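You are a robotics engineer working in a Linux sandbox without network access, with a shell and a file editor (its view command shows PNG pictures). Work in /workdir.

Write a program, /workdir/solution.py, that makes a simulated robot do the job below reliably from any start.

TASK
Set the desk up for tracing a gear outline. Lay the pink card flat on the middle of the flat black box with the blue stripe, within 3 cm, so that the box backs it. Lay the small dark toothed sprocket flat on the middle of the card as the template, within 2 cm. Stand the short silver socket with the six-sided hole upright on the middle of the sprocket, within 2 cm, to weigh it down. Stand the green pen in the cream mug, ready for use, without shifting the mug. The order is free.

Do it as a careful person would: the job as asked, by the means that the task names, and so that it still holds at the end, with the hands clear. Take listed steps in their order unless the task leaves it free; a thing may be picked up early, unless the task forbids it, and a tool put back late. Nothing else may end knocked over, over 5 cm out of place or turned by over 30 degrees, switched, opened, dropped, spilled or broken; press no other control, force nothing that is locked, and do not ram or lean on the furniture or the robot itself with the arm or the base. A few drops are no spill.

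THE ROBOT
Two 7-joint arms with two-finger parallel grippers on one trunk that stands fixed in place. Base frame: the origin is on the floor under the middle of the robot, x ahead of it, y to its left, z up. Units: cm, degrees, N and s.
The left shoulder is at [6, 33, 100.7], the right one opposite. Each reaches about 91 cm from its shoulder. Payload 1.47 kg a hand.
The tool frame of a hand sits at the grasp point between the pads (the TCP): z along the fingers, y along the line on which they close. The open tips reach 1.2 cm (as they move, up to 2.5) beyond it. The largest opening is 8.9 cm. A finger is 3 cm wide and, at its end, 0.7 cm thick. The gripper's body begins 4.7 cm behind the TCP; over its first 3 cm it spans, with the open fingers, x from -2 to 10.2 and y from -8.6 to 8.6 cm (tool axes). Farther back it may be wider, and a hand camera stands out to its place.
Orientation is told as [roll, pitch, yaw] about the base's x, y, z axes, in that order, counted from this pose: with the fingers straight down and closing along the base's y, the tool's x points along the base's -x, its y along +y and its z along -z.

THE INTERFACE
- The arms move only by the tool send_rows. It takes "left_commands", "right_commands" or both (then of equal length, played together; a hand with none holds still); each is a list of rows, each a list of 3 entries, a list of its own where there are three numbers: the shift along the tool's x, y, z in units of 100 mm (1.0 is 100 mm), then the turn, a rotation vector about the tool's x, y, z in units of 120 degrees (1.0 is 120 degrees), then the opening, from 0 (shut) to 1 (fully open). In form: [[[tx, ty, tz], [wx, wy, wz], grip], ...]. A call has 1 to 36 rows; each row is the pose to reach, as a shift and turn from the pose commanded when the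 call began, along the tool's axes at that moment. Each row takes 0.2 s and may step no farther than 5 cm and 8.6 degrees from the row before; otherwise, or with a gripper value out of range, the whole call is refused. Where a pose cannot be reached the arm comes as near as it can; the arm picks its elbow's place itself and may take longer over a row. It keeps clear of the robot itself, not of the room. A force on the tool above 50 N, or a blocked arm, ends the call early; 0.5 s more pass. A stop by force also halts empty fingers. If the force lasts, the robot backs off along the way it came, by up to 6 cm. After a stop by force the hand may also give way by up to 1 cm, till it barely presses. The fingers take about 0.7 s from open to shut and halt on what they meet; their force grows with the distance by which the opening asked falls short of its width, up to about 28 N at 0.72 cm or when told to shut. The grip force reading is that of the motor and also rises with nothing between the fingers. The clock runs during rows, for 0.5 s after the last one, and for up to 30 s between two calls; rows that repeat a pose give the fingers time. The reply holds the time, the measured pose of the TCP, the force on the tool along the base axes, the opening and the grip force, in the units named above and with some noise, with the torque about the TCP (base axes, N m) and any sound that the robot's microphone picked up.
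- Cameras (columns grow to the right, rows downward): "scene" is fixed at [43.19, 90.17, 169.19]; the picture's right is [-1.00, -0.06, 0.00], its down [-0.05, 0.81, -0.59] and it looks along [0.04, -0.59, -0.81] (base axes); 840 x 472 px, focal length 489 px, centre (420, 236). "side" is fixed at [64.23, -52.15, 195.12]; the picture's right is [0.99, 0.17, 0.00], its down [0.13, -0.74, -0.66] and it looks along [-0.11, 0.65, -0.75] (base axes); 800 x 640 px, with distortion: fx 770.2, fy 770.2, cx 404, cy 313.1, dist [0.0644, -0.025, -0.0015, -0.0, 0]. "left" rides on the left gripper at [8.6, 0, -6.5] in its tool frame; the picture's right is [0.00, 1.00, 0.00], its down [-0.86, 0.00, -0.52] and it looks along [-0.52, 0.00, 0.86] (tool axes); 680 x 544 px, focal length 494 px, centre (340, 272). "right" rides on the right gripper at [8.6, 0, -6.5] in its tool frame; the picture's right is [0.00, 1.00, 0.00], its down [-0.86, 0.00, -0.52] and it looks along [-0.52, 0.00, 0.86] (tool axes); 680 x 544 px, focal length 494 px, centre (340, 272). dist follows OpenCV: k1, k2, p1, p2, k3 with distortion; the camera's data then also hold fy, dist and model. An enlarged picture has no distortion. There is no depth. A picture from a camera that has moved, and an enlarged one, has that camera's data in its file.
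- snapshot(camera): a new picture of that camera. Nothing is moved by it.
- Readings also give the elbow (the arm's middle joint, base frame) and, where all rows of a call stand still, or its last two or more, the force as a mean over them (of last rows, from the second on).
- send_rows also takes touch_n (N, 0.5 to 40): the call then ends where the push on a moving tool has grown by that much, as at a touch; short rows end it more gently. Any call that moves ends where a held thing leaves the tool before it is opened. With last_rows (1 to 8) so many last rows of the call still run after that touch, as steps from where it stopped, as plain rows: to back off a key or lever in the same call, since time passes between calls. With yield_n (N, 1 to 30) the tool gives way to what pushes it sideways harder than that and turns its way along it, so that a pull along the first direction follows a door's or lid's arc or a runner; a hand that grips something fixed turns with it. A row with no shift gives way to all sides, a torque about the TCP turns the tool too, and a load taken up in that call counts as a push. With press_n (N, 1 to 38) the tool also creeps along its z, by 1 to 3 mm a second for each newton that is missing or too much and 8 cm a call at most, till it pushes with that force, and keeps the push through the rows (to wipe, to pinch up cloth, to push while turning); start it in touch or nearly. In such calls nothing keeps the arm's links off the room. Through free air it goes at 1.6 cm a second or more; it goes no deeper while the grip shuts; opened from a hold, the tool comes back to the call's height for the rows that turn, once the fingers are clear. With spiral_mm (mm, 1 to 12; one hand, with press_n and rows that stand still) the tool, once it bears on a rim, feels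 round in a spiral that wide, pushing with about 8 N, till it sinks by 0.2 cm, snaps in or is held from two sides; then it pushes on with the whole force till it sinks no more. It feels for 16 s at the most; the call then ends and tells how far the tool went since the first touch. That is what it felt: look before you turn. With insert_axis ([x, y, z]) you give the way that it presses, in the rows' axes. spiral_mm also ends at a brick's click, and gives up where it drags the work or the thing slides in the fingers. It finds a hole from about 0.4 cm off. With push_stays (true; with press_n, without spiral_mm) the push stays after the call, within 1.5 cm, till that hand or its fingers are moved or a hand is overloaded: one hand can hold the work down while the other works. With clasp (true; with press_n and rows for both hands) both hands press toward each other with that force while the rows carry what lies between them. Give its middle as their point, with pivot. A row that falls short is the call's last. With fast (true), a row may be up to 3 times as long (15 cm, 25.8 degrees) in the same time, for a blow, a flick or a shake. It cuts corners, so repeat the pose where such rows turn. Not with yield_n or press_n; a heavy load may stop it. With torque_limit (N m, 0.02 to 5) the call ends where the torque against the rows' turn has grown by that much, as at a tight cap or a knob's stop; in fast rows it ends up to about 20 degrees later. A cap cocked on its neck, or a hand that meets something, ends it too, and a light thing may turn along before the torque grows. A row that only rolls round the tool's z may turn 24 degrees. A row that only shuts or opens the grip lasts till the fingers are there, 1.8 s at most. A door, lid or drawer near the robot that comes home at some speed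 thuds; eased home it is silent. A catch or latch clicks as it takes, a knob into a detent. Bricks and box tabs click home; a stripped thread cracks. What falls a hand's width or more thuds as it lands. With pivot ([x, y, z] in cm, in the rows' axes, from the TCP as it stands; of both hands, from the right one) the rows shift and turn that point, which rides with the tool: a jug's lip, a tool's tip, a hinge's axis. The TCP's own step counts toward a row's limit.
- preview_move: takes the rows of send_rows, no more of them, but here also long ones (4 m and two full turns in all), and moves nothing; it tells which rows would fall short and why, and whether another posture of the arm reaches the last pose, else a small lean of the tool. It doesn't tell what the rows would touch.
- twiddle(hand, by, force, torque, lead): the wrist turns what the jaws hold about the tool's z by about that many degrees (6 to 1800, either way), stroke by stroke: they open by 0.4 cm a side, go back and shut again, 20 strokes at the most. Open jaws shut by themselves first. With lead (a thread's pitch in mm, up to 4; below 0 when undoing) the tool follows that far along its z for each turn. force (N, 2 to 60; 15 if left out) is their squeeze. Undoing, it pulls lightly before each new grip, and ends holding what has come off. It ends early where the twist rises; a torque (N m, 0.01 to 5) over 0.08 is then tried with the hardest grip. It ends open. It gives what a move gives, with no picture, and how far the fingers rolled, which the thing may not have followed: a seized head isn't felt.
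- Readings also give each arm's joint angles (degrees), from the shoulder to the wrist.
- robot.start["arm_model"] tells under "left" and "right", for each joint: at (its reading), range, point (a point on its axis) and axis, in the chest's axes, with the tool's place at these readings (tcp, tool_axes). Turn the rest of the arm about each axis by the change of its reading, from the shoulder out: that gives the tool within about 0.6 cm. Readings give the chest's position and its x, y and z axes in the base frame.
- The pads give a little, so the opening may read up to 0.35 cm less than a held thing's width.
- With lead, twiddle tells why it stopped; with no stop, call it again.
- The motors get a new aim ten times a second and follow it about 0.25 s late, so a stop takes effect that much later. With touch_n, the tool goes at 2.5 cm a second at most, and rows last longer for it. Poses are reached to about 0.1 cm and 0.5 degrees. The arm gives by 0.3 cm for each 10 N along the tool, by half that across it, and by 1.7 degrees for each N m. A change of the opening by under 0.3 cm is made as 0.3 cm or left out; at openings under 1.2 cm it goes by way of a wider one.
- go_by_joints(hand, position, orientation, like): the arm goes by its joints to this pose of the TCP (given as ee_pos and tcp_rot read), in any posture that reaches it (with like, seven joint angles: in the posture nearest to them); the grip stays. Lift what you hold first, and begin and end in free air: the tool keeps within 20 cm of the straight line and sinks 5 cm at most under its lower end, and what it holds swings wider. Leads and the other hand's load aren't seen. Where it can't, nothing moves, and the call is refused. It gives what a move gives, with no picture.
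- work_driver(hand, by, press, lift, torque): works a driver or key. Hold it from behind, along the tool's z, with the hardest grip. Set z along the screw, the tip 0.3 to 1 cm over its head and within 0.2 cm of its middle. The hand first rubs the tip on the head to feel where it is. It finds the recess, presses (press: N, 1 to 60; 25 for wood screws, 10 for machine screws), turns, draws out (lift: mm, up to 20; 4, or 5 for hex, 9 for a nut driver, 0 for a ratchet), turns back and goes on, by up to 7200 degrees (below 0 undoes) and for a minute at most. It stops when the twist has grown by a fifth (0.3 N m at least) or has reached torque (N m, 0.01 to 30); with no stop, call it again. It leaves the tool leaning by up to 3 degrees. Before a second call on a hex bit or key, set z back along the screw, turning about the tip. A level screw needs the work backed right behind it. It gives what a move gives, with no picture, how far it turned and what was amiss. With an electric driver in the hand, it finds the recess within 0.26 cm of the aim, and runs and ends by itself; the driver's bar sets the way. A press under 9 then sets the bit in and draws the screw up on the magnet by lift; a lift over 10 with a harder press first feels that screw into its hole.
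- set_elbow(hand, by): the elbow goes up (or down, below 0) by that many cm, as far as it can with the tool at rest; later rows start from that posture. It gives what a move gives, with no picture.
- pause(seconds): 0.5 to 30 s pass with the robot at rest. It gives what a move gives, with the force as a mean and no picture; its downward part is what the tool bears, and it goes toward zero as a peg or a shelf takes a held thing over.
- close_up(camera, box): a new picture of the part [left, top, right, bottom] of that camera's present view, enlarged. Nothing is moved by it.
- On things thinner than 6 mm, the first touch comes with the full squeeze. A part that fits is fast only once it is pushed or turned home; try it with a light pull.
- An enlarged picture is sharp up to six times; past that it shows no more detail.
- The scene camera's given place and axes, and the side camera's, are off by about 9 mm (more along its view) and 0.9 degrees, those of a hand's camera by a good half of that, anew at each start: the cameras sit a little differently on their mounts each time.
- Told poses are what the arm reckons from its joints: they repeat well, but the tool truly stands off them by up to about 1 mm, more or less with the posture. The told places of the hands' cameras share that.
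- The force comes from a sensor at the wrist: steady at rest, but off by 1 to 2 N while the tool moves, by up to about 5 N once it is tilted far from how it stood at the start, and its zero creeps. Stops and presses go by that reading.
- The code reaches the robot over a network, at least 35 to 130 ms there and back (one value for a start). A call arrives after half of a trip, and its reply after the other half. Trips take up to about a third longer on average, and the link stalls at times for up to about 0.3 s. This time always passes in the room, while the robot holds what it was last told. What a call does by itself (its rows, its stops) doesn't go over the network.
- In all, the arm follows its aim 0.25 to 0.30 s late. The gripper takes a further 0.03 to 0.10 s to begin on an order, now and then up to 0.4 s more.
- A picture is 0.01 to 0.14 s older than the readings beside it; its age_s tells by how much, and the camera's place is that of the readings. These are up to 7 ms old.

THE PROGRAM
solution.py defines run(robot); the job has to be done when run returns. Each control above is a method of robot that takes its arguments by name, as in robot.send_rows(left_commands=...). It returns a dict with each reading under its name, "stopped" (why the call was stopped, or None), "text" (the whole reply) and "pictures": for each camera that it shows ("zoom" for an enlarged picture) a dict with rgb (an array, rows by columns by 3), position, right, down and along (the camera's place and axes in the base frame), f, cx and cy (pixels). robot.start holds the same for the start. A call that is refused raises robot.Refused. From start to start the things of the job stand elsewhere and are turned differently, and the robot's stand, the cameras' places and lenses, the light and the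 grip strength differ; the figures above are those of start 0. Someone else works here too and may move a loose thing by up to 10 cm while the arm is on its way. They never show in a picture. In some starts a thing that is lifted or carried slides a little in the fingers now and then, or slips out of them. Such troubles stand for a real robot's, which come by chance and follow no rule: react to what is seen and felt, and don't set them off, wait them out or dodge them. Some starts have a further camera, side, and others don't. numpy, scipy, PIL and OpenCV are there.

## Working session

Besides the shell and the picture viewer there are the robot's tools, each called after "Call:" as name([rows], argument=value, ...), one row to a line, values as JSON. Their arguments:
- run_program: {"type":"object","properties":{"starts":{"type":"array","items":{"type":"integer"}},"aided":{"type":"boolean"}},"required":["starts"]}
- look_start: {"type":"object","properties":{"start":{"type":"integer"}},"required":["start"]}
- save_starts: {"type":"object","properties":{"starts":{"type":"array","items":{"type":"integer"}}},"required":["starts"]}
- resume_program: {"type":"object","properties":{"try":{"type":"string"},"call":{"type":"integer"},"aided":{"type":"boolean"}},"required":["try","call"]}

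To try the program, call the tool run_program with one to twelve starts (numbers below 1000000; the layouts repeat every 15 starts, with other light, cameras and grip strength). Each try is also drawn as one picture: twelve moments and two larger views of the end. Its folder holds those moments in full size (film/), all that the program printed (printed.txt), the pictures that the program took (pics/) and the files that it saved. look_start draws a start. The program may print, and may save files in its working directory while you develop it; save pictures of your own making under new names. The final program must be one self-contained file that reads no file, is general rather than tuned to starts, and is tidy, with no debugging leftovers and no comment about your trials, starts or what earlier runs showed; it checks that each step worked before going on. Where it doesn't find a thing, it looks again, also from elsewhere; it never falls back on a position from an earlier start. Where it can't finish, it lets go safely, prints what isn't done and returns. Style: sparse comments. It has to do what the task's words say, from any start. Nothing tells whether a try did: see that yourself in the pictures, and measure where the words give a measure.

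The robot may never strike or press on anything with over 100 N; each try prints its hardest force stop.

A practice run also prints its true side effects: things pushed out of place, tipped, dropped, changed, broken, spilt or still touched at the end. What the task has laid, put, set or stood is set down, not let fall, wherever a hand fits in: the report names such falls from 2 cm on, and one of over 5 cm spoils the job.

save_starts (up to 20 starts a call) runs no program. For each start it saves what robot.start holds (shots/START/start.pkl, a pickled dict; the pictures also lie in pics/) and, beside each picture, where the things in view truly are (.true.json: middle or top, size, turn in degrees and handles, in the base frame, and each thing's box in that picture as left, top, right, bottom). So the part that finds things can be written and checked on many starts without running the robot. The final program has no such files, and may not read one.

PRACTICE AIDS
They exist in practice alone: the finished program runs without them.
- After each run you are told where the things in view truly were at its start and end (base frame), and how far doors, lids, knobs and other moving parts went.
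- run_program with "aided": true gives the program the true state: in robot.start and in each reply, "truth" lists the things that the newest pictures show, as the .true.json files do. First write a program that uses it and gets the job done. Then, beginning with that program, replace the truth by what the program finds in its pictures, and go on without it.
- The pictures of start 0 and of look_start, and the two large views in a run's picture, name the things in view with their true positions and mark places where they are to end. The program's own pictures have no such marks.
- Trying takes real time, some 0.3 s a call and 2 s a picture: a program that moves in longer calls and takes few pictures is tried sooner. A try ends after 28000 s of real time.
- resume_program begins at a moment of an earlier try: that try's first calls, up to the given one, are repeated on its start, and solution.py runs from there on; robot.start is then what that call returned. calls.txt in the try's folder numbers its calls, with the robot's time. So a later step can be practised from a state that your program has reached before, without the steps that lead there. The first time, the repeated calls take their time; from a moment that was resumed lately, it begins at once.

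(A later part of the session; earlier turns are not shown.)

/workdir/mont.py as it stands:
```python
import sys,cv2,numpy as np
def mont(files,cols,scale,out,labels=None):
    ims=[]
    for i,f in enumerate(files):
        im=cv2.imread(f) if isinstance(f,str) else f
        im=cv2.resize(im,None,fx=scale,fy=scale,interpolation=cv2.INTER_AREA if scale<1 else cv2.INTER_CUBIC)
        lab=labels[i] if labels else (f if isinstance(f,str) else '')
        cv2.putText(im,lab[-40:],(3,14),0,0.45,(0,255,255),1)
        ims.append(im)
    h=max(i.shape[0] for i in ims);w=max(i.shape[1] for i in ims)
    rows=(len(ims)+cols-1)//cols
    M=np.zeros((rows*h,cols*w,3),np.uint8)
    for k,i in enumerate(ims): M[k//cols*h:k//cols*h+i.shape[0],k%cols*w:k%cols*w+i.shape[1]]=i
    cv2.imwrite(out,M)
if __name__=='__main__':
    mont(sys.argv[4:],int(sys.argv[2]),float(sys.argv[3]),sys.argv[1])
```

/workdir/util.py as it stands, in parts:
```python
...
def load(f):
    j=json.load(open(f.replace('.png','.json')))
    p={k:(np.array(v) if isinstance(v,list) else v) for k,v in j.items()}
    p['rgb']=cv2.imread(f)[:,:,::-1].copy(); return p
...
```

```bash
cd /workdir; mkdir -p src; cat > src/00_head.py <<'E'
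"""Set a desk up for tracing a gear: card on box, sprocket on card, socket on sprocket, pen in mug.

Lengths are in cm and angles in degrees, in the robot's base frame unless said otherwise.
"""
import heapq
import itertools
from dataclasses import dataclass, replace

import cv2
import numpy as np
from scipy import ndimage, optimize
from scipy.spatial import cKDTree
from scipy.spatial.transform import Rotation

X, Y, Z = np.eye(3)
FINGERS_DOWN = np.diag([-1.0, 1.0, -1.0])
FULL_OPENING = 8.87
CAMERA_MOUNT = np.array([8.6, 0.0, -6.5])
CAMERA_SLANT = 31.0

# Length (along the thing's yaw), width and height. The pen's yaw points at its tip.
SIZES = {
    "box": (30.0, 14.0, 4.0),
    "card": (12.7, 7.6, 0.2),
    "sprocket": (7.3, 7.3, 0.6),
    "socket": (4.2, 4.2, 3.6),
    "pen": (14.2, 1.0, 1.0),
    "mug": (7.8, 7.8, 9.5),
}
ROUND = ("sprocket", "socket", "mug")


class Setback(Exception):
    """A step did not work; it may be tried again."""


# ---------------------------------------------------------------- geometry

def turn(axis, degrees):
    return Rotation.from_rotvec(np.radians(degrees) * np.asarray(axis, float)).as_matrix()


def aim(heading, lean=0.0, roll=0.0):
    """Tool axes: fingers down, leaning towards the heading, the camera on the far side from it."""
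    return turn(Z, heading) @ turn(Y, -lean) @ FINGERS_DOWN @ turn(Z, roll)


def along(degrees):
    angle = np.radians(degrees)
    return np.stack([np.cos(angle), np.sin(angle), np.zeros_like(angle)], -1)


def bearing(vector):
    return float(np.degrees(np.arctan2(vector[1], vector[0])))


def wrap(degrees, period=360.0):
    return (degrees + period / 2) % period - period / 2


def norm(vectors):
    return np.linalg.norm(vectors, axis=-1)


def apart(a, b):
    return float(norm(a[:2] - b[:2]))


def angle_between(axes, other):
    return float(np.degrees(Rotation.from_matrix(axes.T @ other).magnitude()))


def between(start, end, stride, swing):
    """Poses from just after start up to end, at most stride cm and swing degrees apart."""
    (p, axes), (q, end_axes) = start, end
    spin = Rotation.from_matrix(axes.T @ end_axes).as_rotvec(degrees=True)
    count = max(1, int(np.ceil(max(norm(q - p) / stride, norm(spin) / swing))))
    return [(p + (q - p) * t, axes @ turn(spin, t)) for t in np.arange(1, count + 1) / count]


def box_distance(offsets, half):
    beyond = np.abs(offsets) - half
    return norm(np.maximum(beyond, 0)) + np.minimum(beyond.max(-1), 0)


@dataclass
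class Thing:
    name: str
    foot: np.ndarray
    yaw: float = 0.0
    score: float = 1.0

    @property
    def size(self):
        return np.array(SIZES[self.name])

    @property
    def top(self):
        return self.foot + Z * self.size[2]

    @property
    def middle(self):
        return self.foot + Z * self.size[2] / 2

    def place(self, local):
        return self.foot + np.asarray(local, float) @ turn(Z, self.yaw).T

    def local(self, points):
        return (points - self.foot) @ turn(Z, self.yaw)

    def outline(self, grow=0.0, count=32):
        half = self.size[:2] / 2 + grow
        ring = along(np.arange(count) * 360.0 / count)
        if self.name not in ROUND:
            ring /= np.abs(ring).max(1, keepdims=True)
        return self.place(ring * [*half, 0.0])

    def covers(self, points, grow=0.0):
        level = points * [1, 1, 0] + Z * self.middle[2]
        return self.distance(level) <= grow if grow >= 0 else \
            box_distance(self.local(points)[..., :2], self.size[:2] / 2) <= grow

    def distance(self, points):
        offsets, half = self.local(points) - Z * self.size[2] / 2, self.size / 2
        if self.name not in ROUND:
            return box_distance(offsets, half)
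        return box_distance(np.stack([norm(offsets[..., :2]), offsets[..., 2]], -1), half[1:])

    def spheres(self):
        """Rows of x, y, z and radius that roughly fill the thing."""
        length, width, height = self.size
        if self.name == "socket":
            return np.array([[*self.middle, 2.3]])
        if self.name == "pen":
            points = self.place(np.outer(np.linspace(-0.47, 0.47, 7), X * length))
        else:
            points = self.outline(-height / 2, 16)
        return np.column_stack([points + Z * height / 2, np.full(len(points), height / 2)])


E
cat > src/10_model.py <<'E'
# ---------------------------------------------------------------- the robot's shape and kinematics

def tip_reach(opening):
    return float(np.interp(opening, [0, 1.8, 3.6, 5.3, 7.1, 8.9], [2.55, 2.58, 2.5, 2.3, 1.9, 1.27]))


def finger_spheres(opening):
    reach, pad = tip_reach(opening), opening / 2
    return np.array([[x, side * (pad + out), reach - back, radius]
                     for side in (1, -1) for x in (-1.05, 0, 1.05)
                     for out, back, radius in ((0.35, 0.45, 0.45), (0.7, 1.9, 0.65))])


def hand_spheres(opening):
    reach, pad = tip_reach(opening), opening / 2
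    elbow_y, elbow_z = (np.interp(opening, [0, 2.7, 8.9], v) for v in ([4.4, 5.5, 7.7], [-4.4, -4.8, -6.8]))
    paired = [[0, pad + 0.9, reach - 3.9, 1.3], [0, (pad + elbow_y) / 2 + 0.4, (reach + elbow_z) / 2 - 2.2, 1.0],
              [0, elbow_y, elbow_z, 1.0], [0, 2.6, -7.0, 3.0], [0, 1.8, -12.0, 3.8]]
    single = [[-4.2, 0, -9.4, 2.0], [-4.2, 0, -11.2, 2.0], [9.5, 0, -8.2, 2.2], [6.0, 0, -11.0, 1.3],
              [0, 0, -17.0, 4.6], [0, 0, -21.5, 4.3], [0, 0, -26.0, 4.3]]
    return np.vstack([paired, np.array(paired) * [1, -1, 1, 1], single])


def carried(spheres, tcp, axes):
    """Spheres given in the tool frame, placed for each of several tool poses."""
    centres = tcp[:, None] + np.einsum("nij,sj->nsi", axes, spheres[:, :3])
    return np.concatenate([centres, np.broadcast_to(spheres[:, 3:], (*centres.shape[:2], 1))], -1)


def sphere_gap(a, b):
    return (norm(a[..., :, None, :3] - b[..., None, :, :3]) - a[..., :, None, 3] - b[..., None, :, 3]).min((-1, -2))


def trunk_distance(points):
    """Distance to the plate that carries the arms and to the mast on it."""
    plate = box_distance(points - [2.0, 0.0, 37.0], np.array([15.5, 47.0, 37.0]))
    return np.minimum(plate, norm(points[..., :2] - [-10.0, 0.0]) - 3.0)


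class Chain:
    def __init__(self, start, side):
        model = start["arm_model"][side]
        origin, chest = np.array(start["chest position"]), np.array(start["chest axes"])
        self.zero = np.array(model["at"])
        self.points = origin + np.array(model["point"]) @ chest
        self.axes = np.array(model["axis"]) @ chest
        self.axes /= norm(self.axes)[:, None]
        self.tcp = origin + np.array(model["tcp"]) @ chest
        self.tool = Rotation.from_matrix((np.array(model["tool_axes"]) @ chest).T).as_matrix()
        self.low, self.high = np.array(model["range"]).T + [[4.0], [-4.0]]
        # Neither stretched straight nor folded on itself.
        self.low[3], self.high[3], self.high[5] = 34.0, 166.0, 150.0
        self.shoulder = self.points[0]
        self.column = np.array([[*self.shoulder - Z * drop, radius]
                                for drop, radius in ((0, 9.5), (8, 7.0), (15, 6.0), (22, 6.5))])

    def forward(self, joints):
        joints = np.atleast_2d(joints)
        spin, shift = np.tile(np.eye(3), (len(joints), 1, 1)), np.zeros((len(joints), 3))
        points, axes = np.empty((2, len(joints), 7, 3))
        for i, angle in enumerate(np.radians(joints - self.zero).T[:, :, None, None]):
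            points[:, i], axes[:, i] = spin @ self.points[i] + shift, spin @ self.axes[i]
            cross = np.cross(np.eye(3), self.axes[i])
            spin = spin @ (np.eye(3) + np.sin(angle) * cross + (1 - np.cos(angle)) * (cross @ cross))
            shift = points[:, i] - spin @ self.points[i]
        return spin @ self.tcp + shift, spin @ self.tool, points, axes

    def solve(self, joints, tcp, tool, rounds=8):
        """Least-motion postures near the given ones that reach the poses, and which of them do."""
        joints, miss = np.array(joints, float), np.zeros(len(joints))
        live = np.arange(len(joints))
        for _ in range(rounds):
            at, facing, points, axes = self.forward(joints[live])
            twist = Rotation.from_matrix(tool[live] @ facing.transpose(0, 2, 1), ).as_rotvec()
            error = np.hstack([tcp[live] - at, 20 * twist])
            miss[live] = norm(error)
            slopes = np.concatenate([np.cross(axes, at[:, None] - points), 20 * axes], -1)
            stiff = slopes.transpose(0, 2, 1) @ slopes + np.eye(6) * (0.5 + miss[live, None, None])
            step = np.degrees(slopes @ np.linalg.solve(stiff, error[..., None]))[..., 0]
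            joints[live] += step * np.minimum(1, 25 / (np.abs(step).max(1, keepdims=True) + 1e-9))
            joints[:, 1::2] = np.clip(joints[:, 1::2], self.low[1::2], self.high[1::2])
            live = live[miss[live] > 0.03]
            if not len(live):
                break
        return joints, miss < 0.06

    def seeds(self, tcp, tool):
        """Elbow-up postures from which to search for each pose: (poses, seeds, 7)."""
        wrist = tcp - 24 * tool[:, :, 2] - self.shoulder
        swing = np.degrees(np.arctan2(wrist[:, 1], wrist[:, 0])) * self.axes[0, 2]
        far = norm(wrist[:, :2])
        seeds = []
        for swivel, roll in itertools.product((-35, 0, 35), (-80, 0, 80)):
            seed = np.zeros((len(tcp), 7))
            seed[:, 0] = swing - swivel * self.axes[0, 2]
            seed[:, 1] = np.interp(far, [15, 70], [-15, 60]) + abs(swivel) / 2
            seed[:, 2:6] = swivel, 0, roll, 70
            seed[:, 3] = np.interp(far, [15, 70], [140, 55])
            facing, axes = self.forward(seed)[1::2]
            twist = Rotation.from_matrix(tool @ facing.transpose(0, 2, 1)).as_quat()
            seed[:, 6] = wrap(2 * np.degrees(np.arctan2((twist[:, :3] * axes[:, 6]).sum(1), twist[:, 3])))
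            seeds.append(seed)
        return np.stack(seeds, 1)

    def links(self, points, axes, tcp, tool):
        """Spheres on the upper arm (4), forearm (4) and wrist (4)."""
        shoulder, upper, elbow, wrist = (points[:, i] for i in (0, 2, 3, 4))
        back = axes[:, 4] * np.sign(((elbow - wrist) * axes[:, 4]).sum(1, keepdims=True))
        centres = [shoulder + (upper - shoulder) * t for t in (0.35, 0.65, 0.95)] + [elbow]
        centres += [wrist + back * d for d in (31, 23, 16, 9)]
        centres += [wrist + axes[:, 5] * 4, wrist - axes[:, 5] * 4, wrist, (wrist + tcp - 24.7 * tool[:, :, 2]) / 2]
        radii = np.array([8.0, 6.5, 6.0, 9.0, 7.0, 5.5, 5.5, 6.5, 4.3, 4.3, 4.5, 4.5])
        centres = np.stack(centres, 1)
        return np.concatenate([centres, np.broadcast_to(radii[:, None], (*centres.shape[:2], 1))], -1)


class Room:
    """What the arms must keep off. Until it is surveyed, all the space over a desk counts as taken."""

    def __init__(self):
        self.level, self.front, self.back, self.ends = 104.0, 22.0, 80.0, (-75.0, 68.0)
        self.clutter = None
        self.things = {}
        self.pen_in_mug = False

    def distance(self, points, skip=()):
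        x, y, z = np.moveaxis(points, -1, 0)
        gaps = [self.back - x, y - self.ends[0], self.ends[1] - y]
        # Cupboards and shelves hang on the wall above the desk.
        for depth, height in ((13.0, 121.0), (28.0, 147.0)):
            gaps.append(self._corner(self.back - depth - x, height - z))
        if "desk" not in skip:
            gaps.append(self._corner(self.front - x, z - self.level))
        if self.clutter is None:
            gaps.append(self._corner(52.0 - x, z - 116.0))
        else:
            gaps.append(self.clutter.query(points, distance_upper_bound=16.0)[0] - 0.5)
        for name, thing in self.things.items():
            if name not in skip:
                gaps.append(thing.distance(points))
        if "mug" in self.things and "mug" not in skip:
            mug = self.things["mug"]
            gaps.append(norm(points - mug.place([5.2, 0, 5.5])) - 3.0)
            if self.pen_in_mug:
                gaps.append(norm(points - mug.top) - 7.5)
        return np.min(gaps, 0)

    @staticmethod
    def _corner(a, b):
        return np.hypot(np.maximum(a, 0), np.maximum(b, 0)) + np.minimum(np.maximum(a, b), 0)

    def gap(self, spheres, skip=()):
        return (self.distance(spheres[..., :3], skip) - spheres[..., 3]).min(-1)


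E
cat > src/20_arm.py <<'E'
# ---------------------------------------------------------------- moving

JOINT_WEIGHTS = np.array([1.0, 1.0, 0.8, 0.8, 0.6, 0.6, 0.3])


@dataclass
class Approach:
    """Tool poses from free air to where the work is done."""
    poses: list
    opening: float
    touches: tuple = ()
    load: np.ndarray = None
    cost: float = 0.0
    tag: object = None
    joints: np.ndarray = None


class Arm:
    def __init__(self, robot, side, readings, room):
        self.robot, self.side, self.readings, self.room = robot, side, readings, room
        self.chain = Chain(robot.start, side)
        self.sign = 1 if side == "left" else -1
        self.other = None
        self.grip = min(1.0, self.opening / FULL_OPENING)
        self.commanded = self.pose
        self.load = None
        self.random = np.random.default_rng(0)

    @property
    def pose(self):
        facing = Rotation.from_euler("xyz", self.readings[f"{self.side}_tcp_rot"], degrees=True)
        return np.array(self.readings[f"{self.side}_ee_pos"]), facing.as_matrix() @ FINGERS_DOWN

    @property
    def joints(self):
        return np.array(self.readings[f"{self.side}_joint angles"])

    @property
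    def opening(self):
        return self.readings[f"{self.side}_opening"]

    @property
    def resting(self):
        return np.array([30.0 * self.sign * self.chain.axes[0, 2], -40, 0, 100, 0, 105, 0])

    def spheres(self, joints=None):
        tcp, tool, points, axes = self.chain.forward(self.joints if joints is None else joints)
        hand = np.vstack([hand_spheres(FULL_OPENING), finger_spheres(self.opening)])
        return np.vstack([self.chain.column, self.chain.links(points, axes, tcp, tool)[0],
                          carried(hand, tcp, tool)[0]])

    def hand_gap(self, tcp, tool, opening, touches=(), load=None):
        tips = finger_spheres(opening) if load is None else np.vstack([finger_spheres(opening), load])
        return np.minimum(self.room.gap(carried(hand_spheres(opening), tcp, tool), touches[:1]),
                          self.room.gap(carried(tips, tcp, tool), touches) + 0.5)

    def gap(self, joints, opening, touches=(), load=None, other=None):
        """Clearance of whole postures from the room and from the robot itself."""
        tcp, tool, points, axes = self.chain.forward(joints)
        links = self.chain.links(points, axes, tcp, tool)
        hand = carried(np.vstack([hand_spheres(opening), [0, 0, 0, opening / 2 + 2]]), tcp, tool)
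        whole = np.concatenate([links, hand], 1)
        return np.min([
            self.hand_gap(tcp, tool, opening, touches, load),
            self.room.gap(links),
            (trunk_distance(whole[..., :3]) - whole[..., 3]).min(1),
            sphere_gap(whole[:, 5:], self.chain.column),
            sphere_gap(hand, links[:, :6]) + 1.0,
            sphere_gap(whole, self.other.spheres(other)) - 1.0,
        ], 0)

    def rank(self, approaches, near=None):
        """The approaches that this arm can follow, each with its best posture, cheapest first."""
        near = self.joints if near is None else near
        usable = []
        for one in approaches:
            tcp, tool = (np.array(part) for part in zip(*one.poses))
            reachable = norm(tcp - 24.7 * tool[:, :, 2] - self.chain.shoulder).max() < 72.5
            if reachable and self.hand_gap(tcp, tool, one.opening, one.touches, one.load).min() > 0.4:
                usable.append(one)
        if not usable:
            return []
        tcp, tool = (np.array([[pose[i] for pose in one.poses] for one in usable]) for i in (0, 1))
        seeds = self.chain.seeds(tcp[:, -1], tool[:, -1])
        seeds = np.concatenate([seeds, np.tile(near, (len(usable), 1, 1))], 1)
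        owner = np.repeat(np.arange(len(usable)), seeds.shape[1])
        joints, good = self.chain.solve(seeds.reshape(-1, 7), tcp[owner, -1], tool[owner, -1], 30)
        joints, track = wrap(joints), []
        for k in reversed(range(tcp.shape[1])):
            moved, reached = self.chain.solve(joints, tcp[owner, k], tool[owner, k], 10)
            good &= reached & (np.abs(moved - joints).max(1) < 50)
            joints = moved
            track.append(joints)
        track = np.stack(track, 1)
        margin = np.minimum(track - self.chain.low, self.chain.high - track).min(1)
        good &= margin.min(1) > 0.5
        ranked = []
        for index in np.unique(owner[good]):
            one, rows = usable[index], np.flatnonzero(good & (owner == index))
            gap = self.gap(track[rows].reshape(-1, 7), one.opening, one.touches, one.load, self.other.resting)
            gap = gap.reshape(len(rows), -1).min(1)
            elbow = self.chain.forward(joints[rows])[2][:, 3, 2] - self.chain.shoulder[2]
            cost = (one.cost + 12 * np.exp(-gap / 1.3) + 4 * np.exp(-margin[rows] / 8).sum(1)
                    + np.maximum(0, 16 - elbow) / 6 + norm((joints[rows] - near) * JOINT_WEIGHTS) / 60)
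            cost[gap < 0.4] = np.inf
            if np.isfinite(cost.min()):
                ranked.append(replace(one, cost=float(cost.min()), joints=joints[rows[cost.argmin()]]))
        return sorted(ranked, key=lambda one: one.cost)

    def route(self, goal, opening):
        """Postures joined by clear straight lines in joint space, found on a lazily checked roadmap."""
        start = self.joints
        end_gaps = self.gap(np.array([start, goal]), opening, load=self.load)

        def clear(joints):
            needed = np.full(len(joints), 3.0)
            for end, gap in zip((start, goal), end_gaps):
                needed = np.minimum(needed, gap - 0.4 + norm((joints - end) * JOINT_WEIGHTS) / 12)
            fine = self.gap(joints, opening, load=self.load) >= needed
            if self.load is not None:
                ends = self.chain.forward(np.array([start, goal]))[0]
                tcp = self.chain.forward(joints)[0]
                fine &= (tcp[:, 0] > min(self.room.front + 4, ends[:, 0].min() - 0.5))
            return fine

        def passable(a, b):
            count = 2 + int(norm((b - a) * JOINT_WEIGHTS) / 1.5)
            return clear(np.linspace(a, b, count)).all()

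        if passable(start, goal):
            return [goal]
        for spread in (12.0, 25.0, 45.0):
            nodes = start + (goal - start) * self.random.random((240, 1))
            nodes += self.random.normal(0, 1, nodes.shape) * spread * self.random.random((240, 1))
            nodes = np.clip(nodes, self.chain.low, self.chain.high)
            nodes = np.vstack([start, goal, nodes[clear(nodes)][:120]])
            lengths = norm((nodes[:, None] - nodes) * JOINT_WEIGHTS) + 15
            queue, parent, checks = [(0.0, 0.0, 0, 0)], {}, 0
            while queue and 1 not in parent and checks < 900:
                _, so_far, node, before = heapq.heappop(queue)
                if node in parent:
                    continue
                checks += 1
                if node == 0 or passable(nodes[before], nodes[node]):
                    parent[node] = before
                    for nxt in set(range(len(nodes))) - set(parent):
                        total = so_far + lengths[node, nxt]
                        heapq.heappush(queue, (total + 1.5 * lengths[nxt, 1] * (nxt != 1), total, nxt, node))
            if 1 in parent:
                path = [1]
                while parent[path[0]]:
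                    path.insert(0, parent[path[0]])
                return list(nodes[path])
        raise Setback(f"no clear way for the {self.side} arm")

    def travel(self, goal):
        if np.abs(goal - self.joints).max() < 0.5:
            return
        for waypoint in self.route(goal, self.opening):
            start = self.joints
            count = int(np.ceil(np.abs((waypoint - start) * JOINT_WEIGHTS).max() / 55))
            for joints in np.linspace(start, waypoint, count + 1)[1:]:
                self._hop(joints)

    def _hop(self, joints, splits=2):
        tcp, tool = (part[0] for part in self.chain.forward(joints)[:2])
        facing = Rotation.from_matrix(tool @ FINGERS_DOWN).as_euler("xyz", degrees=True)
        try:
            reply = self.robot.go_by_joints(hand=self.side, position=tcp.tolist(), orientation=facing.tolist(),
                                            like=joints.tolist())
        except self.robot.Refused as refusal:
            if not splits:
                raise Setback(f"the {self.side} arm refused a move: {refusal}")
            self._hop((self.joints + joints) / 2, splits - 1)
            return self._hop(joints, splits - 1)
        if self._take(reply, (tcp, tool)):
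            raise Setback(f"the {self.side} arm was stopped: {reply['stopped']}")

    def _take(self, reply, target):
        self.readings.update(reply)
        tcp, tool = self.pose
        arrived = norm(tcp - target[0]) < 0.25 and angle_between(tool, target[1]) < 1.0
        self.commanded = target if arrived and not reply["stopped"] else (tcp, tool)
        return reply["stopped"]

    def play(self, rows, **options):
        """Play rows of (position, axes, grip); returns why they were stopped, if they were."""
        for first in range(0, len(rows), 36):
            batch = rows[first:first + 36]
            origin, frame = self.commanded
            commands = [[(frame.T @ (tcp - origin) / 10).tolist(),
                         (Rotation.from_matrix(frame.T @ tool).as_rotvec(degrees=True) / 120).tolist(),
                         float(grip)] for tcp, tool, grip in batch]
            try:
                reply = self.robot.send_rows(**{f"{self.side}_commands": commands}, **options)
            except self.robot.Refused as refusal:
                raise Setback(f"the {self.side} arm refused a move: {refusal}")
            self.grip = batch[-1][2]
            stopped = self._take(reply, batch[-1][:2])
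            if stopped:
                return stopped
        return None

    def rows(self, poses, stride=3.0, swing=6.0, opening=None):
        steps = [step for a, b in zip([self.commanded, *poses], poses) for step in between(a, b, stride, swing)]
        last = self.grip if opening is None else min(1.0, opening / FULL_OPENING)
        return [(*step, grip) for step, grip in zip(steps, np.linspace(self.grip, last, len(steps) + 1)[1:])]

    def move(self, *poses, stride=3.0, opening=None):
        stopped = self.play(self.rows(poses, stride, opening=opening))
        if stopped:
            raise Setback(f"the {self.side} arm was stopped: {stopped}")
        if norm(self.pose[0] - poses[-1][0]) > 0.7:
            raise Setback(f"the {self.side} arm fell short")

    def feel(self, pose, force=2.5, stride=0.4):
        """Go slowly towards the pose; returns whether something was touched on the way."""
        stopped = self.play(self.rows([pose], stride, 2.0), touch_n=force)
        if stopped and "force" not in stopped:
            raise Setback(f"the {self.side} arm was stopped: {stopped}")
        return bool(stopped)

    def set_opening(self, opening):
        grip = min(1.0, opening / FULL_OPENING)
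        if abs(grip - self.grip) > 0.01:
            self.play([(*self.commanded, grip)])


E
cat > exp/e5.py <<'E'
def view_pose(eye, heading, slant):
    tool = aim(heading, slant - CAMERA_SLANT)
    return np.array(eye, float) - tool @ CAMERA_MOUNT, tool
def run(robot):
    import time
    np.set_printoptions(precision=1,suppress=True,linewidth=200)
    readings=dict(robot.start); room=Room()
    L,R=(Arm(robot,s,readings,room) for s in('left','right')); L.other,R.other=R,L
    L.travel(L.resting)
    for arm in (R,L):
        s=arm.sign
        for eye,head,slant in (((40,6*s,128),180-35*s,0),((58,12*s,138),180-10*s,-8),((50,45*s,138),180+15*s,-3)):
            t=time.process_time()
            best=arm.rank([Approach([view_pose(eye,head,slant)],FULL_OPENING)])
            print(arm.side,eye,best and (best[0].cost,best[0].joints))
            if best:
                arm.travel(best[0].joints); robot.snapshot(camera=arm.side); print(readings['time'],time.process_time()-t)
        arm.travel(arm.resting); print(arm.pose[0])
    robot.snapshot(camera='scene')
E
cat src/00_head.py src/10_model.py src/20_arm.py exp/e5.py > solution.py
cat > fake.py <<'E'
"""Kinematic stand-in for the robot, for checking plans offline."""
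import pickle,json,glob,numpy as np
from scipy.spatial.transform import Rotation as Rot
class Refused(Exception): pass
class Fake:
    Refused=Refused
    def __init__(s,n,S):
        s.S=S; s.start=pickle.load(open(f'/workdir/shots/{n}/start.pkl','rb')); s.st={k:v for k,v in s.start.items() if k not in('pictures','arm_model')}
        s.ch={h:S.Chain(s.start,h) for h in('left','right')}; s.log=[]
    def set(s,h,q):
        p,R=(a[0] for a in s.ch[h].forward(q)[:2]); s.st[h+'_joint angles']=list(q); s.st[h+'_ee_pos']=list(p); s.st[h+'_tcp_rot']=list(Rot.from_matrix(R@s.S.FINGERS_DOWN).as_euler('xyz',degrees=True))
    def go_by_joints(s,hand,position,orientation,like):
        d=abs(np.array(like)-s.st[hand+'_joint angles']).max(); s.st['time']+=.7+d/50; s.set(hand,np.array(like)); s.log.append(('hop',hand,np.round(like))); return dict(s.st,stopped=None)
    def snapshot(s,camera): return dict(s.st,pictures={})
E
python3 - <<'E'
import solution as S, fake
for n in (0,6,15,12):
    r=fake.Fake(n,S); S.run(r); print(len(r.log))
E
```

```text
right (40, -6, 128) (1.2910592121369489, array([ 44.5, -38.1,  -2.9, 127.1,  -6.1,  60.2,   8.4]))
7.009441469067309 0.018630758000000025
right (58, -12, 138) (0.9499934399241037, array([ 32.7, -11.4,  -5.3,  94.5, -13.6,  59.7,  20.1]))
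8.362392939232286 0.015395485999999958
right (50, -45, 138) (0.7208456720061305, array([ 20.7, -32.6, -21.4, 105.6, -20.1,  71.9,  14.7]))
9.485958951929081 0.01335206500000008
[ 27.4 -45.4 128.5]
left (40, 6, 128) (0.8374321894654397, array([ -8.1, -46.6,  28.6, 125.5,  31.5,  67.8, -21.6]))
12.64379678680499 0.015753606000000087
left (58, 12, 138) (1.0822365574647455, array([ -6.5, -13.2,  27.3,  94.9,  -2. ,  58.6,  12.7]))
14.02957776265783 0.014825826000000042
left (50, 45, 138) (0.7323992714773813, array([-15.4, -29.1,   0. , 106.3,   0.2,  68.8,  -0.4]))
15.27526824526441 0.013659664999999932
[ 27.4  45.4 128.5]
9
right (40, -6, 128) (1.1135902585259636, array([ 40.3, -38.1,  -0.1, 127.2,  -3.1,  60. ,   6.1]))
8.14104238331649 0.015611735999999876
right (58, -12, 138) (0.9403001069698493, array([ 32.6, -11.4,  -5.2,  94.6, -13.6,  59.7,  20.1]))
9.494444532412768 0.014528974999999944
right (50, -45, 138) (0.7206362315978814, array([ 20.7, -32.6, -21.3, 105.6, -20.1,  71.9,  14.6]))
10.617527799127604 0.013537094999999999
[ 27.4 -45.3 128.5]
left (40, 6, 128) (0.8376406642572917, array([ -8.1, -46.7,  28.6, 125.6,  31.5,  67.9, -21.6]))
13.773493900720393 0.014748015000000114
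left (58, 12, 138) (1.0818112183737354, array([ -6.5, -13.2,  27.3,  94.9,  -1.9,  58.6,  12.7]))
15.158894889670004 0.014675226000000041
left (50, 45, 138) (0.7325632039741359, array([-15.4, -29.2,  -0. , 106.4,   0.2,  68.8,  -0.4]))
16.40521288221153 0.013814884999999943
[ 27.4  45.4 128.5]
11
right (40, -6, 128) (1.0924100977967148, array([ 40.3, -38.1,  -0.1, 127.2,  -3.2,  60. ,   6.1]))
6.869599115408303 0.014585646000000008
right (58, -12, 138) (0.9402365426587493, array([ 32.6, -11.5,  -5.2,  94.6, -13.6,  59.7,  20.1]))
8.222892580899833 0.013897074999999814
right (50, -45, 138) (0.7208234661943156, array([ 20.7, -32.6, -21.3, 105.6, -20.1,  71.9,  14.7]))
9.34627143670502 0.01314375499999998
[ 27.4 -45.4 128.5]
left (40, 6, 128) (0.8377064313383867, array([ -8.1, -46.6,  28.6, 125.6,  31.5,  67.8, -21.6]))
12.502460028778735 0.014329056000000007
left (58, 12, 138) (1.082075810170914, array([ -6.5, -13.2,  27.3,  94.9,  -2. ,  58.6,  12.7]))
13.888090709058956 0.014808335999999978
left (50, 45, 138) (0.7324362648779059, array([-15.4, -29.1,  -0. , 106.3,   0.2,  68.8,  -0.4]))
15.133820931394636 0.013365994999999797
[ 27.4  45.3 128.5]
9
right (40, -6, 128) (1.4271192881966055, array([ 18.5, -39.7,  14. , 126.9,  12.1,  61. ,  -6.1]))
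7.713227682630766 0.016236726000000035
right (58, -12, 138) (0.973076907535366, array([ 12.4, -11.7,  11.8,  94.7,  -8. ,  59. ,  16.6]))
9.058346780800445 0.014392856000000176
right (50, -45, 138) (0.7197894546484269, array([ -0.2, -29.7,  -9.4, 106.1,  -8.1,  69.3,   5.8]))
10.18184898909508 0.013180964999999878
[ 27.4 -45.4 128.5]
left (40, 6, 128) (0.8366955065234506, array([ -8.1, -46.6,  28.5, 125.5,  31.5,  67.8, -21.6]))
13.03867885192557 0.0149328660000001
left (58, 12, 138) (1.0824759403484223, array([ -6.4, -13.1,  27.2,  94.8,  -2. ,  58.7,  12.7]))
14.42464584674667 0.015458455999999954
left (50, 45, 138) (0.7321730479007833, array([-15.4, -29.1,   0. , 106.3,   0.2,  68.8,  -0.4]))
15.669511745971649 0.014511355000000004
[ 27.4  45.3 128.5]
10
```

Call:
run_program(starts=[0,1,5,6,8,9,13,14], aided=true)

```text
start 0: the program ran to its end; ended at 21 s after 16 calls; force stops 0; side effects: none; picture: runs/006_start0/film.png
truly, at the start (base frame, cm): index card middle [44.9, 35.1, 82.1], turned -86.0 degrees; drive belt box middle [67.9, 38.4, 84.0], turned 1.0 degrees; thirteen-tooth sprocket middle [66.8, 3.9, 82.3], turned -155.0 degrees; socket middle [83.3, 29.1, 83.8], turned 174.0 degrees; pen middle [39.1, -1.5, 82.5], turned 55.0 degrees; mug middle [41.1, 62.9, 86.7], turned -86.0 degrees
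truly, at the end (base frame, cm): index card middle [44.9, 35.1, 82.1], turned -86.0 degrees; drive belt box middle [67.9, 38.4, 84.0], turned 1.0 degrees; thirteen-tooth sprocket middle [66.8, 3.9, 82.3], turned -155.0 degrees; socket middle [83.3, 29.1, 83.8], turned 174.0 degrees; pen middle [39.1, -1.5, 82.5], turned 55.0 degrees; mug middle [41.1, 62.9, 86.7], turned -86.0 degrees
truly, parts that move: key cabinet door turns from 0 (shut) to 105 (open) degrees: 0 at the start, 0 to 0 on the way, 0 at the end
right (40, -6, 128) (1.2910592121369489, array([ 44.5, -38.1,  -2.9, 127.1,  -6.1,  60.2,   8.4]))
7.1 0.03884364499999998
right (58, -12, 138) (0.9495058058842649, array([ 32.6, -11.4,  -5.2,  94.5, -13.6,  59.7,  20.1]))
8.7 0.03398064599999995
right (50, -45, 138) (0.7177017774155066, array([ 18.6, -32.1, -20.3, 105.6, -18.9,  71.5,  13.7]))
10.9 0.033634926999999926
[ 27.4 -45.4 128.5]
left (40, 6, 128) (0.8384950717201057, array([ -7.7, -46.4,  28.4, 125.6,  31.1,  67.7, -21.3]))
14.9 0.03250541200000001
left (58, 12, 138) (1.0855885922818496, array([ -6.5, -13.2,  27.3,  94.9,  -2. ,  58.6,  12.7]))
16.5 0.030928960999999977
left (50, 45, 138) (0.7349283709581198, array([-15.4, -29.1,   0. , 106.3,   0.2,  68.8,  -0.4]))
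18.7 0.029361791000000026
[ 27.5  45.4 128.4]

start 1: the program ran to its end; ended at 21 s after 18 calls; force stops 0; side effects: none; picture: runs/006_start1/film.png
truly, at the start (base frame, cm): index card middle [30.6, 0.2, 82.1], turned -86.0 degrees; drive belt box middle [56.3, -16.7, 84.0], turned -176.0 degrees; thirteen-tooth sprocket middle [36.9, -27.3, 82.3], turned 124.0 degrees; socket middle [77.8, 3.6, 83.8], turned 89.0 degrees; pen middle [33.2, -17.1, 82.5], turned 26.0 degrees; mug middle [34.6, 32.6, 86.7], turned -152.0 degrees
truly, at the end (base frame, cm): index card middle [30.6, 0.2, 82.1], turned -86.0 degrees; drive belt box middle [56.3, -16.7, 84.0], turned -176.0 degrees; thirteen-tooth sprocket middle [36.9, -27.3, 82.3], turned 124.0 degrees; socket middle [77.8, 3.6, 83.8], turned 89.0 degrees; pen middle [33.2, -17.1, 82.5], turned 26.0 degrees; mug middle [34.6, 32.6, 86.7], turned -152.0 degrees
truly, parts that move: key cabinet door turns from 0 (shut) to 105 (open) degrees: 0 at the start, 0 to 0 on the way, 0 at the end
right (40, -6, 128) (1.0599454781133504, array([ 59.7, -39.3, -12.5, 126.7, -16.4,  61.9,  16.7]))
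8.3 0.04227509800000001
right (58, -12, 138) (0.9383152163742333, array([ 48. , -12. , -18. ,  94.3, -17.9,  60.6,  22.8]))
10.0 0.03672339899999999
right (50, -45, 138) (0.74705149693865, array([ 34.3, -36. , -27.9, 104.9, -28.7,  75.2,  20.8]))
11.3 0.03284501499999992
[ 27.4 -45.4 128.5]
left (40, 6, 128) (0.8392509951566156, array([ -8. , -46.6,  28.5, 125.6,  31.4,  67.8, -21.6]))
15.8 0.03142765199999997
left (58, 12, 138) (1.086411418115171, array([ -6.5, -13.2,  27.3,  94.9,  -1.9,  58.6,  12.6]))
17.6 0.030847513999999965
left (50, 45, 138) (0.7357160171510925, array([-15.5, -29.1,  -0. , 106.3,   0.3,  68.8,  -0.5]))
19.1 0.031514704000000004
[ 27.4  45.3 128.5]

start 5: the program ran to its end; ended at 20 s after 17 calls; force stops 0; side effects: none; picture: runs/006_start5/film.png
truly, at the start (base frame, cm): index card middle [55.2, 21.5, 82.1], turned -86.0 degrees; drive belt box middle [49.6, 4.4, 84.0], turned 83.0 degrees; thirteen-tooth sprocket middle [47.8, -34.0, 82.3], turned 86.0 degrees; socket middle [57.4, 33.4, 83.8], turned 121.0 degrees; pen middle [46.9, -13.1, 82.5], turned -132.0 degrees; mug middle [54.9, 45.9, 86.7], turned 167.0 degrees
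truly, at the end (base frame, cm): index card middle [55.2, 21.5, 82.1], turned -86.0 degrees; drive belt box middle [49.6, 4.4, 84.0], turned 83.0 degrees; thirteen-tooth sprocket middle [47.8, -34.0, 82.3], turned 86.0 degrees; socket middle [57.4, 33.4, 83.8], turned 121.0 degrees; pen middle [46.9, -13.1, 82.5], turned -132.0 degrees; mug middle [54.9, 45.9, 86.7], turned 167.0 degrees
truly, parts that move: key cabinet door turns from 0 (shut) to 105 (open) degrees: 0 at the start, 0 to 0 on the way, 0 at the end
right (40, -6, 128) (1.1701175818396725, array([ 33.4, -38.2,   4.4, 127.2,   1.6,  59.9,   2.2]))
8.1 0.040739315
right (58, -12, 138) (0.9444610923777397, array([ 27.9, -11.4,  -1.3,  94.6, -12.3,  59.5,  19.2]))
9.6 0.035172603999999996
right (50, -45, 138) (0.7214555325807206, array([ 13.7, -31.3, -17.6, 105.8, -16. ,  70.7,  11.6]))
11.0 0.03484003000000002
[ 27.4 -45.4 128.4]
left (40, 6, 128) (0.8359033371156279, array([ -8.3, -46.6,  28.6, 125.5,  31.6,  67.9, -21.6]))
14.3 0.03392940200000005
left (58, 12, 138) (1.0888847370121513, array([ -6.4, -13.1,  27.2,  94.8,  -2. ,  58.7,  12.7]))
16.1 0.03449924299999996
left (50, 45, 138) (0.7325325453578238, array([-15.4, -29.1,  -0. , 106.3,   0.2,  68.8,  -0.4]))
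17.7 0.034442406000000036
[ 27.4  45.3 128.5]

start 6: the program ran to its end; ended at 20 s after 18 calls; force stops 0; side effects: none; picture: runs/006_start6/film.png
truly, at the start (base frame, cm): index card middle [29.5, 8.1, 82.1], turned -86.0 degrees; drive belt box middle [64.0, 7.1, 84.0], turned -100.0 degrees; thirteen-tooth sprocket middle [44.4, -37.9, 82.3], turned -117.0 degrees; socket middle [64.6, 42.2, 83.8], turned 127.0 degrees; pen middle [45.1, 7.4, 82.5], turned 94.0 degrees; mug middle [51.8, 43.3, 86.7], turned -149.0 degrees; ring binder middle [65.0, 55.0, 97.9], turned -90.0 degrees
truly, at the end (base frame, cm): index card middle [29.5, 8.1, 82.1], turned -86.0 degrees; drive belt box middle [64.0, 7.1, 84.0], turned -100.0 degrees; thirteen-tooth sprocket middle [44.4, -37.9, 82.3], turned -117.0 degrees; socket middle [64.6, 42.2, 83.8], turned 127.0 degrees; pen middle [45.1, 7.4, 82.5], turned 94.0 degrees; mug middle [51.8, 43.3, 86.7], turned -149.0 degrees
truly, parts that move: key cabinet door turns from 0 (shut) to 105 (open) degrees: 0 at the start, 0 to 0 on the way, 0 at the end; heater fan turns from 0 (shut) to 360 (open) degrees: 0 at the start, 0 to 0 on the way, 0 at the end
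right (40, -6, 128) (1.1135902585259636, array([ 40.3, -38.1,  -0.1, 127.2,  -3.1,  60. ,   6.1]))
9.2 0.038072938
right (58, -12, 138) (0.944214093724645, array([ 32.6, -11.4,  -5.2,  94.6, -13.6,  59.7,  20.1]))
10.7 0.03588194300000014
right (50, -45, 138) (0.721108031285716, array([ 20.9, -32.6, -21.4, 105.6, -20.2,  71.9,  14.7]))
12.2 0.034394292999999854
[ 27.3 -45.3 128.5]
left (40, 6, 128) (0.8371581188879749, array([ -8.6, -46.9,  28.8, 125.5,  31.9,  68.1, -21.8]))
15.8 0.03356321100000015
left (58, 12, 138) (1.0913038770041346, array([ -6.5, -13.2,  27.3,  94.9,  -1.9,  58.6,  12.7]))
17.3 0.031410331000000014
left (50, 45, 138) (0.7391148343625522, array([-15.4, -29.2,  -0. , 106.4,   0.2,  68.8,  -0.4]))
18.8 0.0315616620000001
[ 27.4  45.4 128.4]

start 8: the program ran to its end; ended at 23 s after 17 calls; force stops 0; side effects: none; picture: runs/006_start8/film.png
truly, at the start (base frame, cm): index card middle [41.8, 28.6, 82.1], turned -86.0 degrees; drive belt box middle [77.4, 18.6, 84.0], turned -91.0 degrees; thirteen-tooth sprocket middle [49.9, -13.9, 82.3], turned -51.0 degrees; socket middle [78.5, 50.7, 83.8], turned -91.0 degrees; pen middle [49.7, -1.7, 82.5], turned 16.0 degrees; mug middle [59.7, 51.2, 86.7], turned -49.0 degrees
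truly, at the end (base frame, cm): index card middle [41.8, 28.6, 82.1], turned -86.0 degrees; drive belt box middle [77.4, 18.6, 84.0], turned -91.0 degrees; thirteen-tooth sprocket middle [49.9, -13.9, 82.3], turned -51.0 degrees; socket middle [78.5, 50.7, 83.8], turned -91.0 degrees; pen middle [49.7, -1.7, 82.5], turned 16.0 degrees; mug middle [59.7, 51.2, 86.7], turned -49.0 degrees
truly, parts that move: key cabinet door turns from 0 (shut) to 105 (open) degrees: 0 at the start, 0 to 0 on the way, 0 at the end
right (40, -6, 128) (1.2047974312019942, array([ 33.4, -38.2,   4.5, 127.2,   1.6,  60. ,   2.2]))
8.1 0.04182457399999995
right (58, -12, 138) (0.944759913085085, array([ 27.9, -11.4,  -1.2,  94.5, -12.3,  59.6,  19.3]))
9.9 0.03487010400000001
right (50, -45, 138) (0.7173124946870023, array([ 13.8, -31.3, -17.6, 105.8, -16. ,  70.8,  11.7]))
11.4 0.03306668400000001
[ 27.4 -45.3 128.5]
left (40, 6, 128) (0.8374584542382758, array([ -8.4, -46.7,  28.7, 125.4,  31.7,  68. , -21.7]))
15.0 0.033164102999999945
left (58, 12, 138) (1.0890733080410888, array([ -6.4, -13.1,  27.3,  94.8,  -2. ,  58.7,  12.8]))
17.5 0.033557744
left (50, 45, 138) (0.7282991803115982, array([-15.4, -29.1,   0. , 106.3,   0.2,  68.9,  -0.4]))
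19.8 0.03621339599999995
[ 27.4  45.3 128.4]

start 9: the program ran to its end; ended at 19 s after 17 calls; force stops 0; side effects: none; picture: runs/006_start9/film.png
truly, at the start (base frame, cm): index card middle [33.9, 32.2, 82.1], turned -86.0 degrees; drive belt box middle [69.1, 2.2, 84.0], turned 60.0 degrees; thirteen-tooth sprocket middle [82.6, -18.5, 82.3], turned -48.0 degrees; socket middle [76.2, 36.3, 83.8], turned -26.0 degrees; pen middle [42.6, -3.4, 82.5], turned 50.0 degrees; mug middle [59.2, 33.1, 86.7], turned -97.0 degrees
truly, at the end (base frame, cm): index card middle [33.9, 32.2, 82.1], turned -86.0 degrees; drive belt box middle [69.1, 2.2, 84.0], turned 60.0 degrees; thirteen-tooth sprocket middle [82.6, -18.5, 82.3], turned -48.0 degrees; socket middle [76.2, 36.3, 83.8], turned -26.0 degrees; pen middle [42.6, -3.4, 82.5], turned 50.0 degrees; mug middle [59.2, 33.1, 86.7], turned -97.0 degrees
truly, parts that move: key cabinet door turns from 0 (shut) to 105 (open) degrees: 0 at the start, 0 to 0 on the way, 0 at the end
right (40, -6, 128) (1.1188117854891408, array([ 33.4, -38.2,   4.4, 127.2,   1.6,  59.9,   2.2]))
8.0 0.03893084299999999
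right (58, -12, 138) (0.9457341617517945, array([ 27.9, -11.4,  -1.2,  94.6, -12.3,  59.6,  19.2]))
9.6 0.03325025399999998
right (50, -45, 138) (0.7161958174174498, array([ 13.8, -31.3, -17.6, 105.8, -16. ,  70.8,  11.6]))
11.0 0.035687894999999914
[ 27.3 -45.3 128.5]
left (40, 6, 128) (0.8396502594423965, array([ -8.3, -46.7,  28.6, 125.5,  31.6,  67.9, -21.6]))
14.2 0.034403981999999944
left (58, 12, 138) (1.0914390622020496, array([ -6.4, -13.2,  27.3,  94.8,  -2. ,  58.7,  12.8]))
15.8 0.03829116399999999
left (50, 45, 138) (0.7331952944330012, array([-15.4, -29.1,   0. , 106.3,   0.2,  68.8,  -0.4]))
17.1 0.03518190600000004
[ 27.4  45.4 128.4]

start 13: the program ran to its end; ended at 22 s after 16 calls; force stops 0; side effects: none; picture: runs/006_start13/film.png
truly, at the start (base frame, cm): index card middle [61.0, 23.1, 82.1], turned -86.0 degrees; drive belt box middle [77.7, 8.4, 84.0], turned -166.0 degrees; thirteen-tooth sprocket middle [79.6, -14.4, 82.3], turned 40.0 degrees; socket middle [63.8, 45.2, 83.8], turned -166.0 degrees; pen middle [40.3, 2.4, 82.5], turned 174.0 degrees; mug middle [44.6, 49.0, 86.7], turned 90.0 degrees; ring binder middle [70.0, 60.0, 97.9], turned -90.0 degrees
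truly, at the end (base frame, cm): index card middle [61.0, 23.1, 82.1], turned -86.0 degrees; drive belt box middle [77.7, 8.4, 84.0], turned -166.0 degrees; thirteen-tooth sprocket middle [79.6, -14.4, 82.3], turned 40.0 degrees; socket middle [63.8, 45.2, 83.8], turned -166.0 degrees; pen middle [40.3, 2.4, 82.5], turned 174.0 degrees; mug middle [44.6, 49.0, 86.7], turned 90.0 degrees
truly, parts that move: key cabinet door turns from 0 (shut) to 105 (open) degrees: 0 at the start, 0 to 0 on the way, 0 at the end
right (40, -6, 128) (1.263774063681192, array([ 33.3, -38.2,   4.5, 127.2,   1.6,  59.9,   2.2]))
7.2 0.039309099999999986
right (58, -12, 138) (0.9447932840119702, array([ 27.9, -11.3,  -1.2,  94.5, -12.3,  59.6,  19.3]))
9.6 0.035668552999999936
right (50, -45, 138) (0.7139818554443018, array([ 13.9, -31.3, -17.7, 105.8, -16.1,  70.8,  11.7]))
10.9 0.03411688099999999
[ 27.4 -45.4 128.5]
left (40, 6, 128) (0.8351967760734554, array([ -7.6, -46.4,  28.3, 125.5,  31.1,  67.6, -21.2]))
15.2 0.03406161200000002
left (58, 12, 138) (1.088827177903655, array([ -6.4, -13.1,  27.2,  94.8,  -2. ,  58.7,  12.8]))
17.7 0.03576571299999998
left (50, 45, 138) (0.7316804233207805, array([-15.4, -29.1,   0. , 106.2,   0.2,  68.8,  -0.4]))
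19.4 0.03675261400000007
[ 27.4  45.3 128.4]

start 14: the program ran to its end; ended at 22 s after 19 calls; force stops 0; side effects: none; picture: runs/006_start14/film.png
truly, at the start (base frame, cm): index card middle [28.5, 7.0, 82.1], turned -86.0 degrees; drive belt box middle [71.9, -2.3, 84.0], turned 175.0 degrees; thirteen-tooth sprocket middle [39.3, -37.5, 82.3], turned 140.0 degrees; socket middle [48.0, 16.4, 83.8], turned -149.0 degrees; pen middle [50.5, -6.3, 82.5], turned -122.0 degrees; mug middle [42.4, 28.8, 86.7], turned 72.0 degrees
truly, at the end (base frame, cm): index card middle [28.5, 7.0, 82.1], turned -86.0 degrees; drive belt box middle [71.9, -2.3, 84.0], turned 175.0 degrees; thirteen-tooth sprocket middle [39.3, -37.5, 82.3], turned 140.0 degrees; socket middle [48.0, 16.4, 83.8], turned -149.0 degrees; pen middle [50.5, -6.3, 82.5], turned -122.0 degrees; mug middle [42.4, 28.8, 86.7], turned 72.0 degrees
truly, parts that move: key cabinet door turns from 0 (shut) to 105 (open) degrees: 0 at the start, 0 to 0 on the way, 0 at the end
right (40, -6, 128) (0.9500892816831269, array([ 59.6, -39.3, -12.5, 126.8, -16.4,  61.9,  16.6]))
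8.9 0.04385711800000003
right (58, -12, 138) (0.9415892532516665, array([ 48.1, -12. , -18.1,  94.3, -17.9,  60.5,  22.8]))
10.5 0.035243965000000044
right (50, -45, 138) (0.7477295791403034, array([ 34.4, -36. , -28. , 104.9, -28.8,  75.2,  20.8]))
11.8 0.03563962399999998
[ 27.4 -45.3 128.5]
left (40, 6, 128) (0.837891749222212, array([ -8.2, -46.6,  28.6, 125.6,  31.5,  67.8, -21.6]))
16.2 0.03412819299999992
left (58, 12, 138) (1.0898313604531817, array([ -6.5, -13.2,  27.3,  94.9,  -2. ,  58.6,  12.7]))
17.9 0.03775837399999993
left (50, 45, 138) (0.7340605664448657, array([-15.4, -29.1,   0. , 106.3,   0.2,  68.8,  -0.4]))
20.0 0.03873291400000001
[ 27.5  45.3 128.4]
```

```bash
cd /workdir; ls runs; ls runs/*_start6/pics
```

```text
002_start0
003_start0
004_start0
005_start0
006_start0
006_start1
006_start13
006_start14
006_start5
006_start6
006_start8
006_start9
000_left.json
000_left.png
000_right.json
000_right.png
000_scene.json
000_scene.png
000_side.json
000_side.png
006_right.json
006_right.png
009_right.json
009_right.png
011_right.json
011_right.png
015_left.json
015_left.png
017_left.json
017_left.png
019_left.json
019_left.png
021_scene.json
021_scene.png
```

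```bash
cd /workdir; python3 mont.py v/a.png 6 0.46 $(for s in 0 6 8 14; do ls runs/006_start$s/pics/0*_right.png | tail -3;  ls runs/006_start$s/pics/0*_left.png | tail -3; done)
```

```text
(no output)
```

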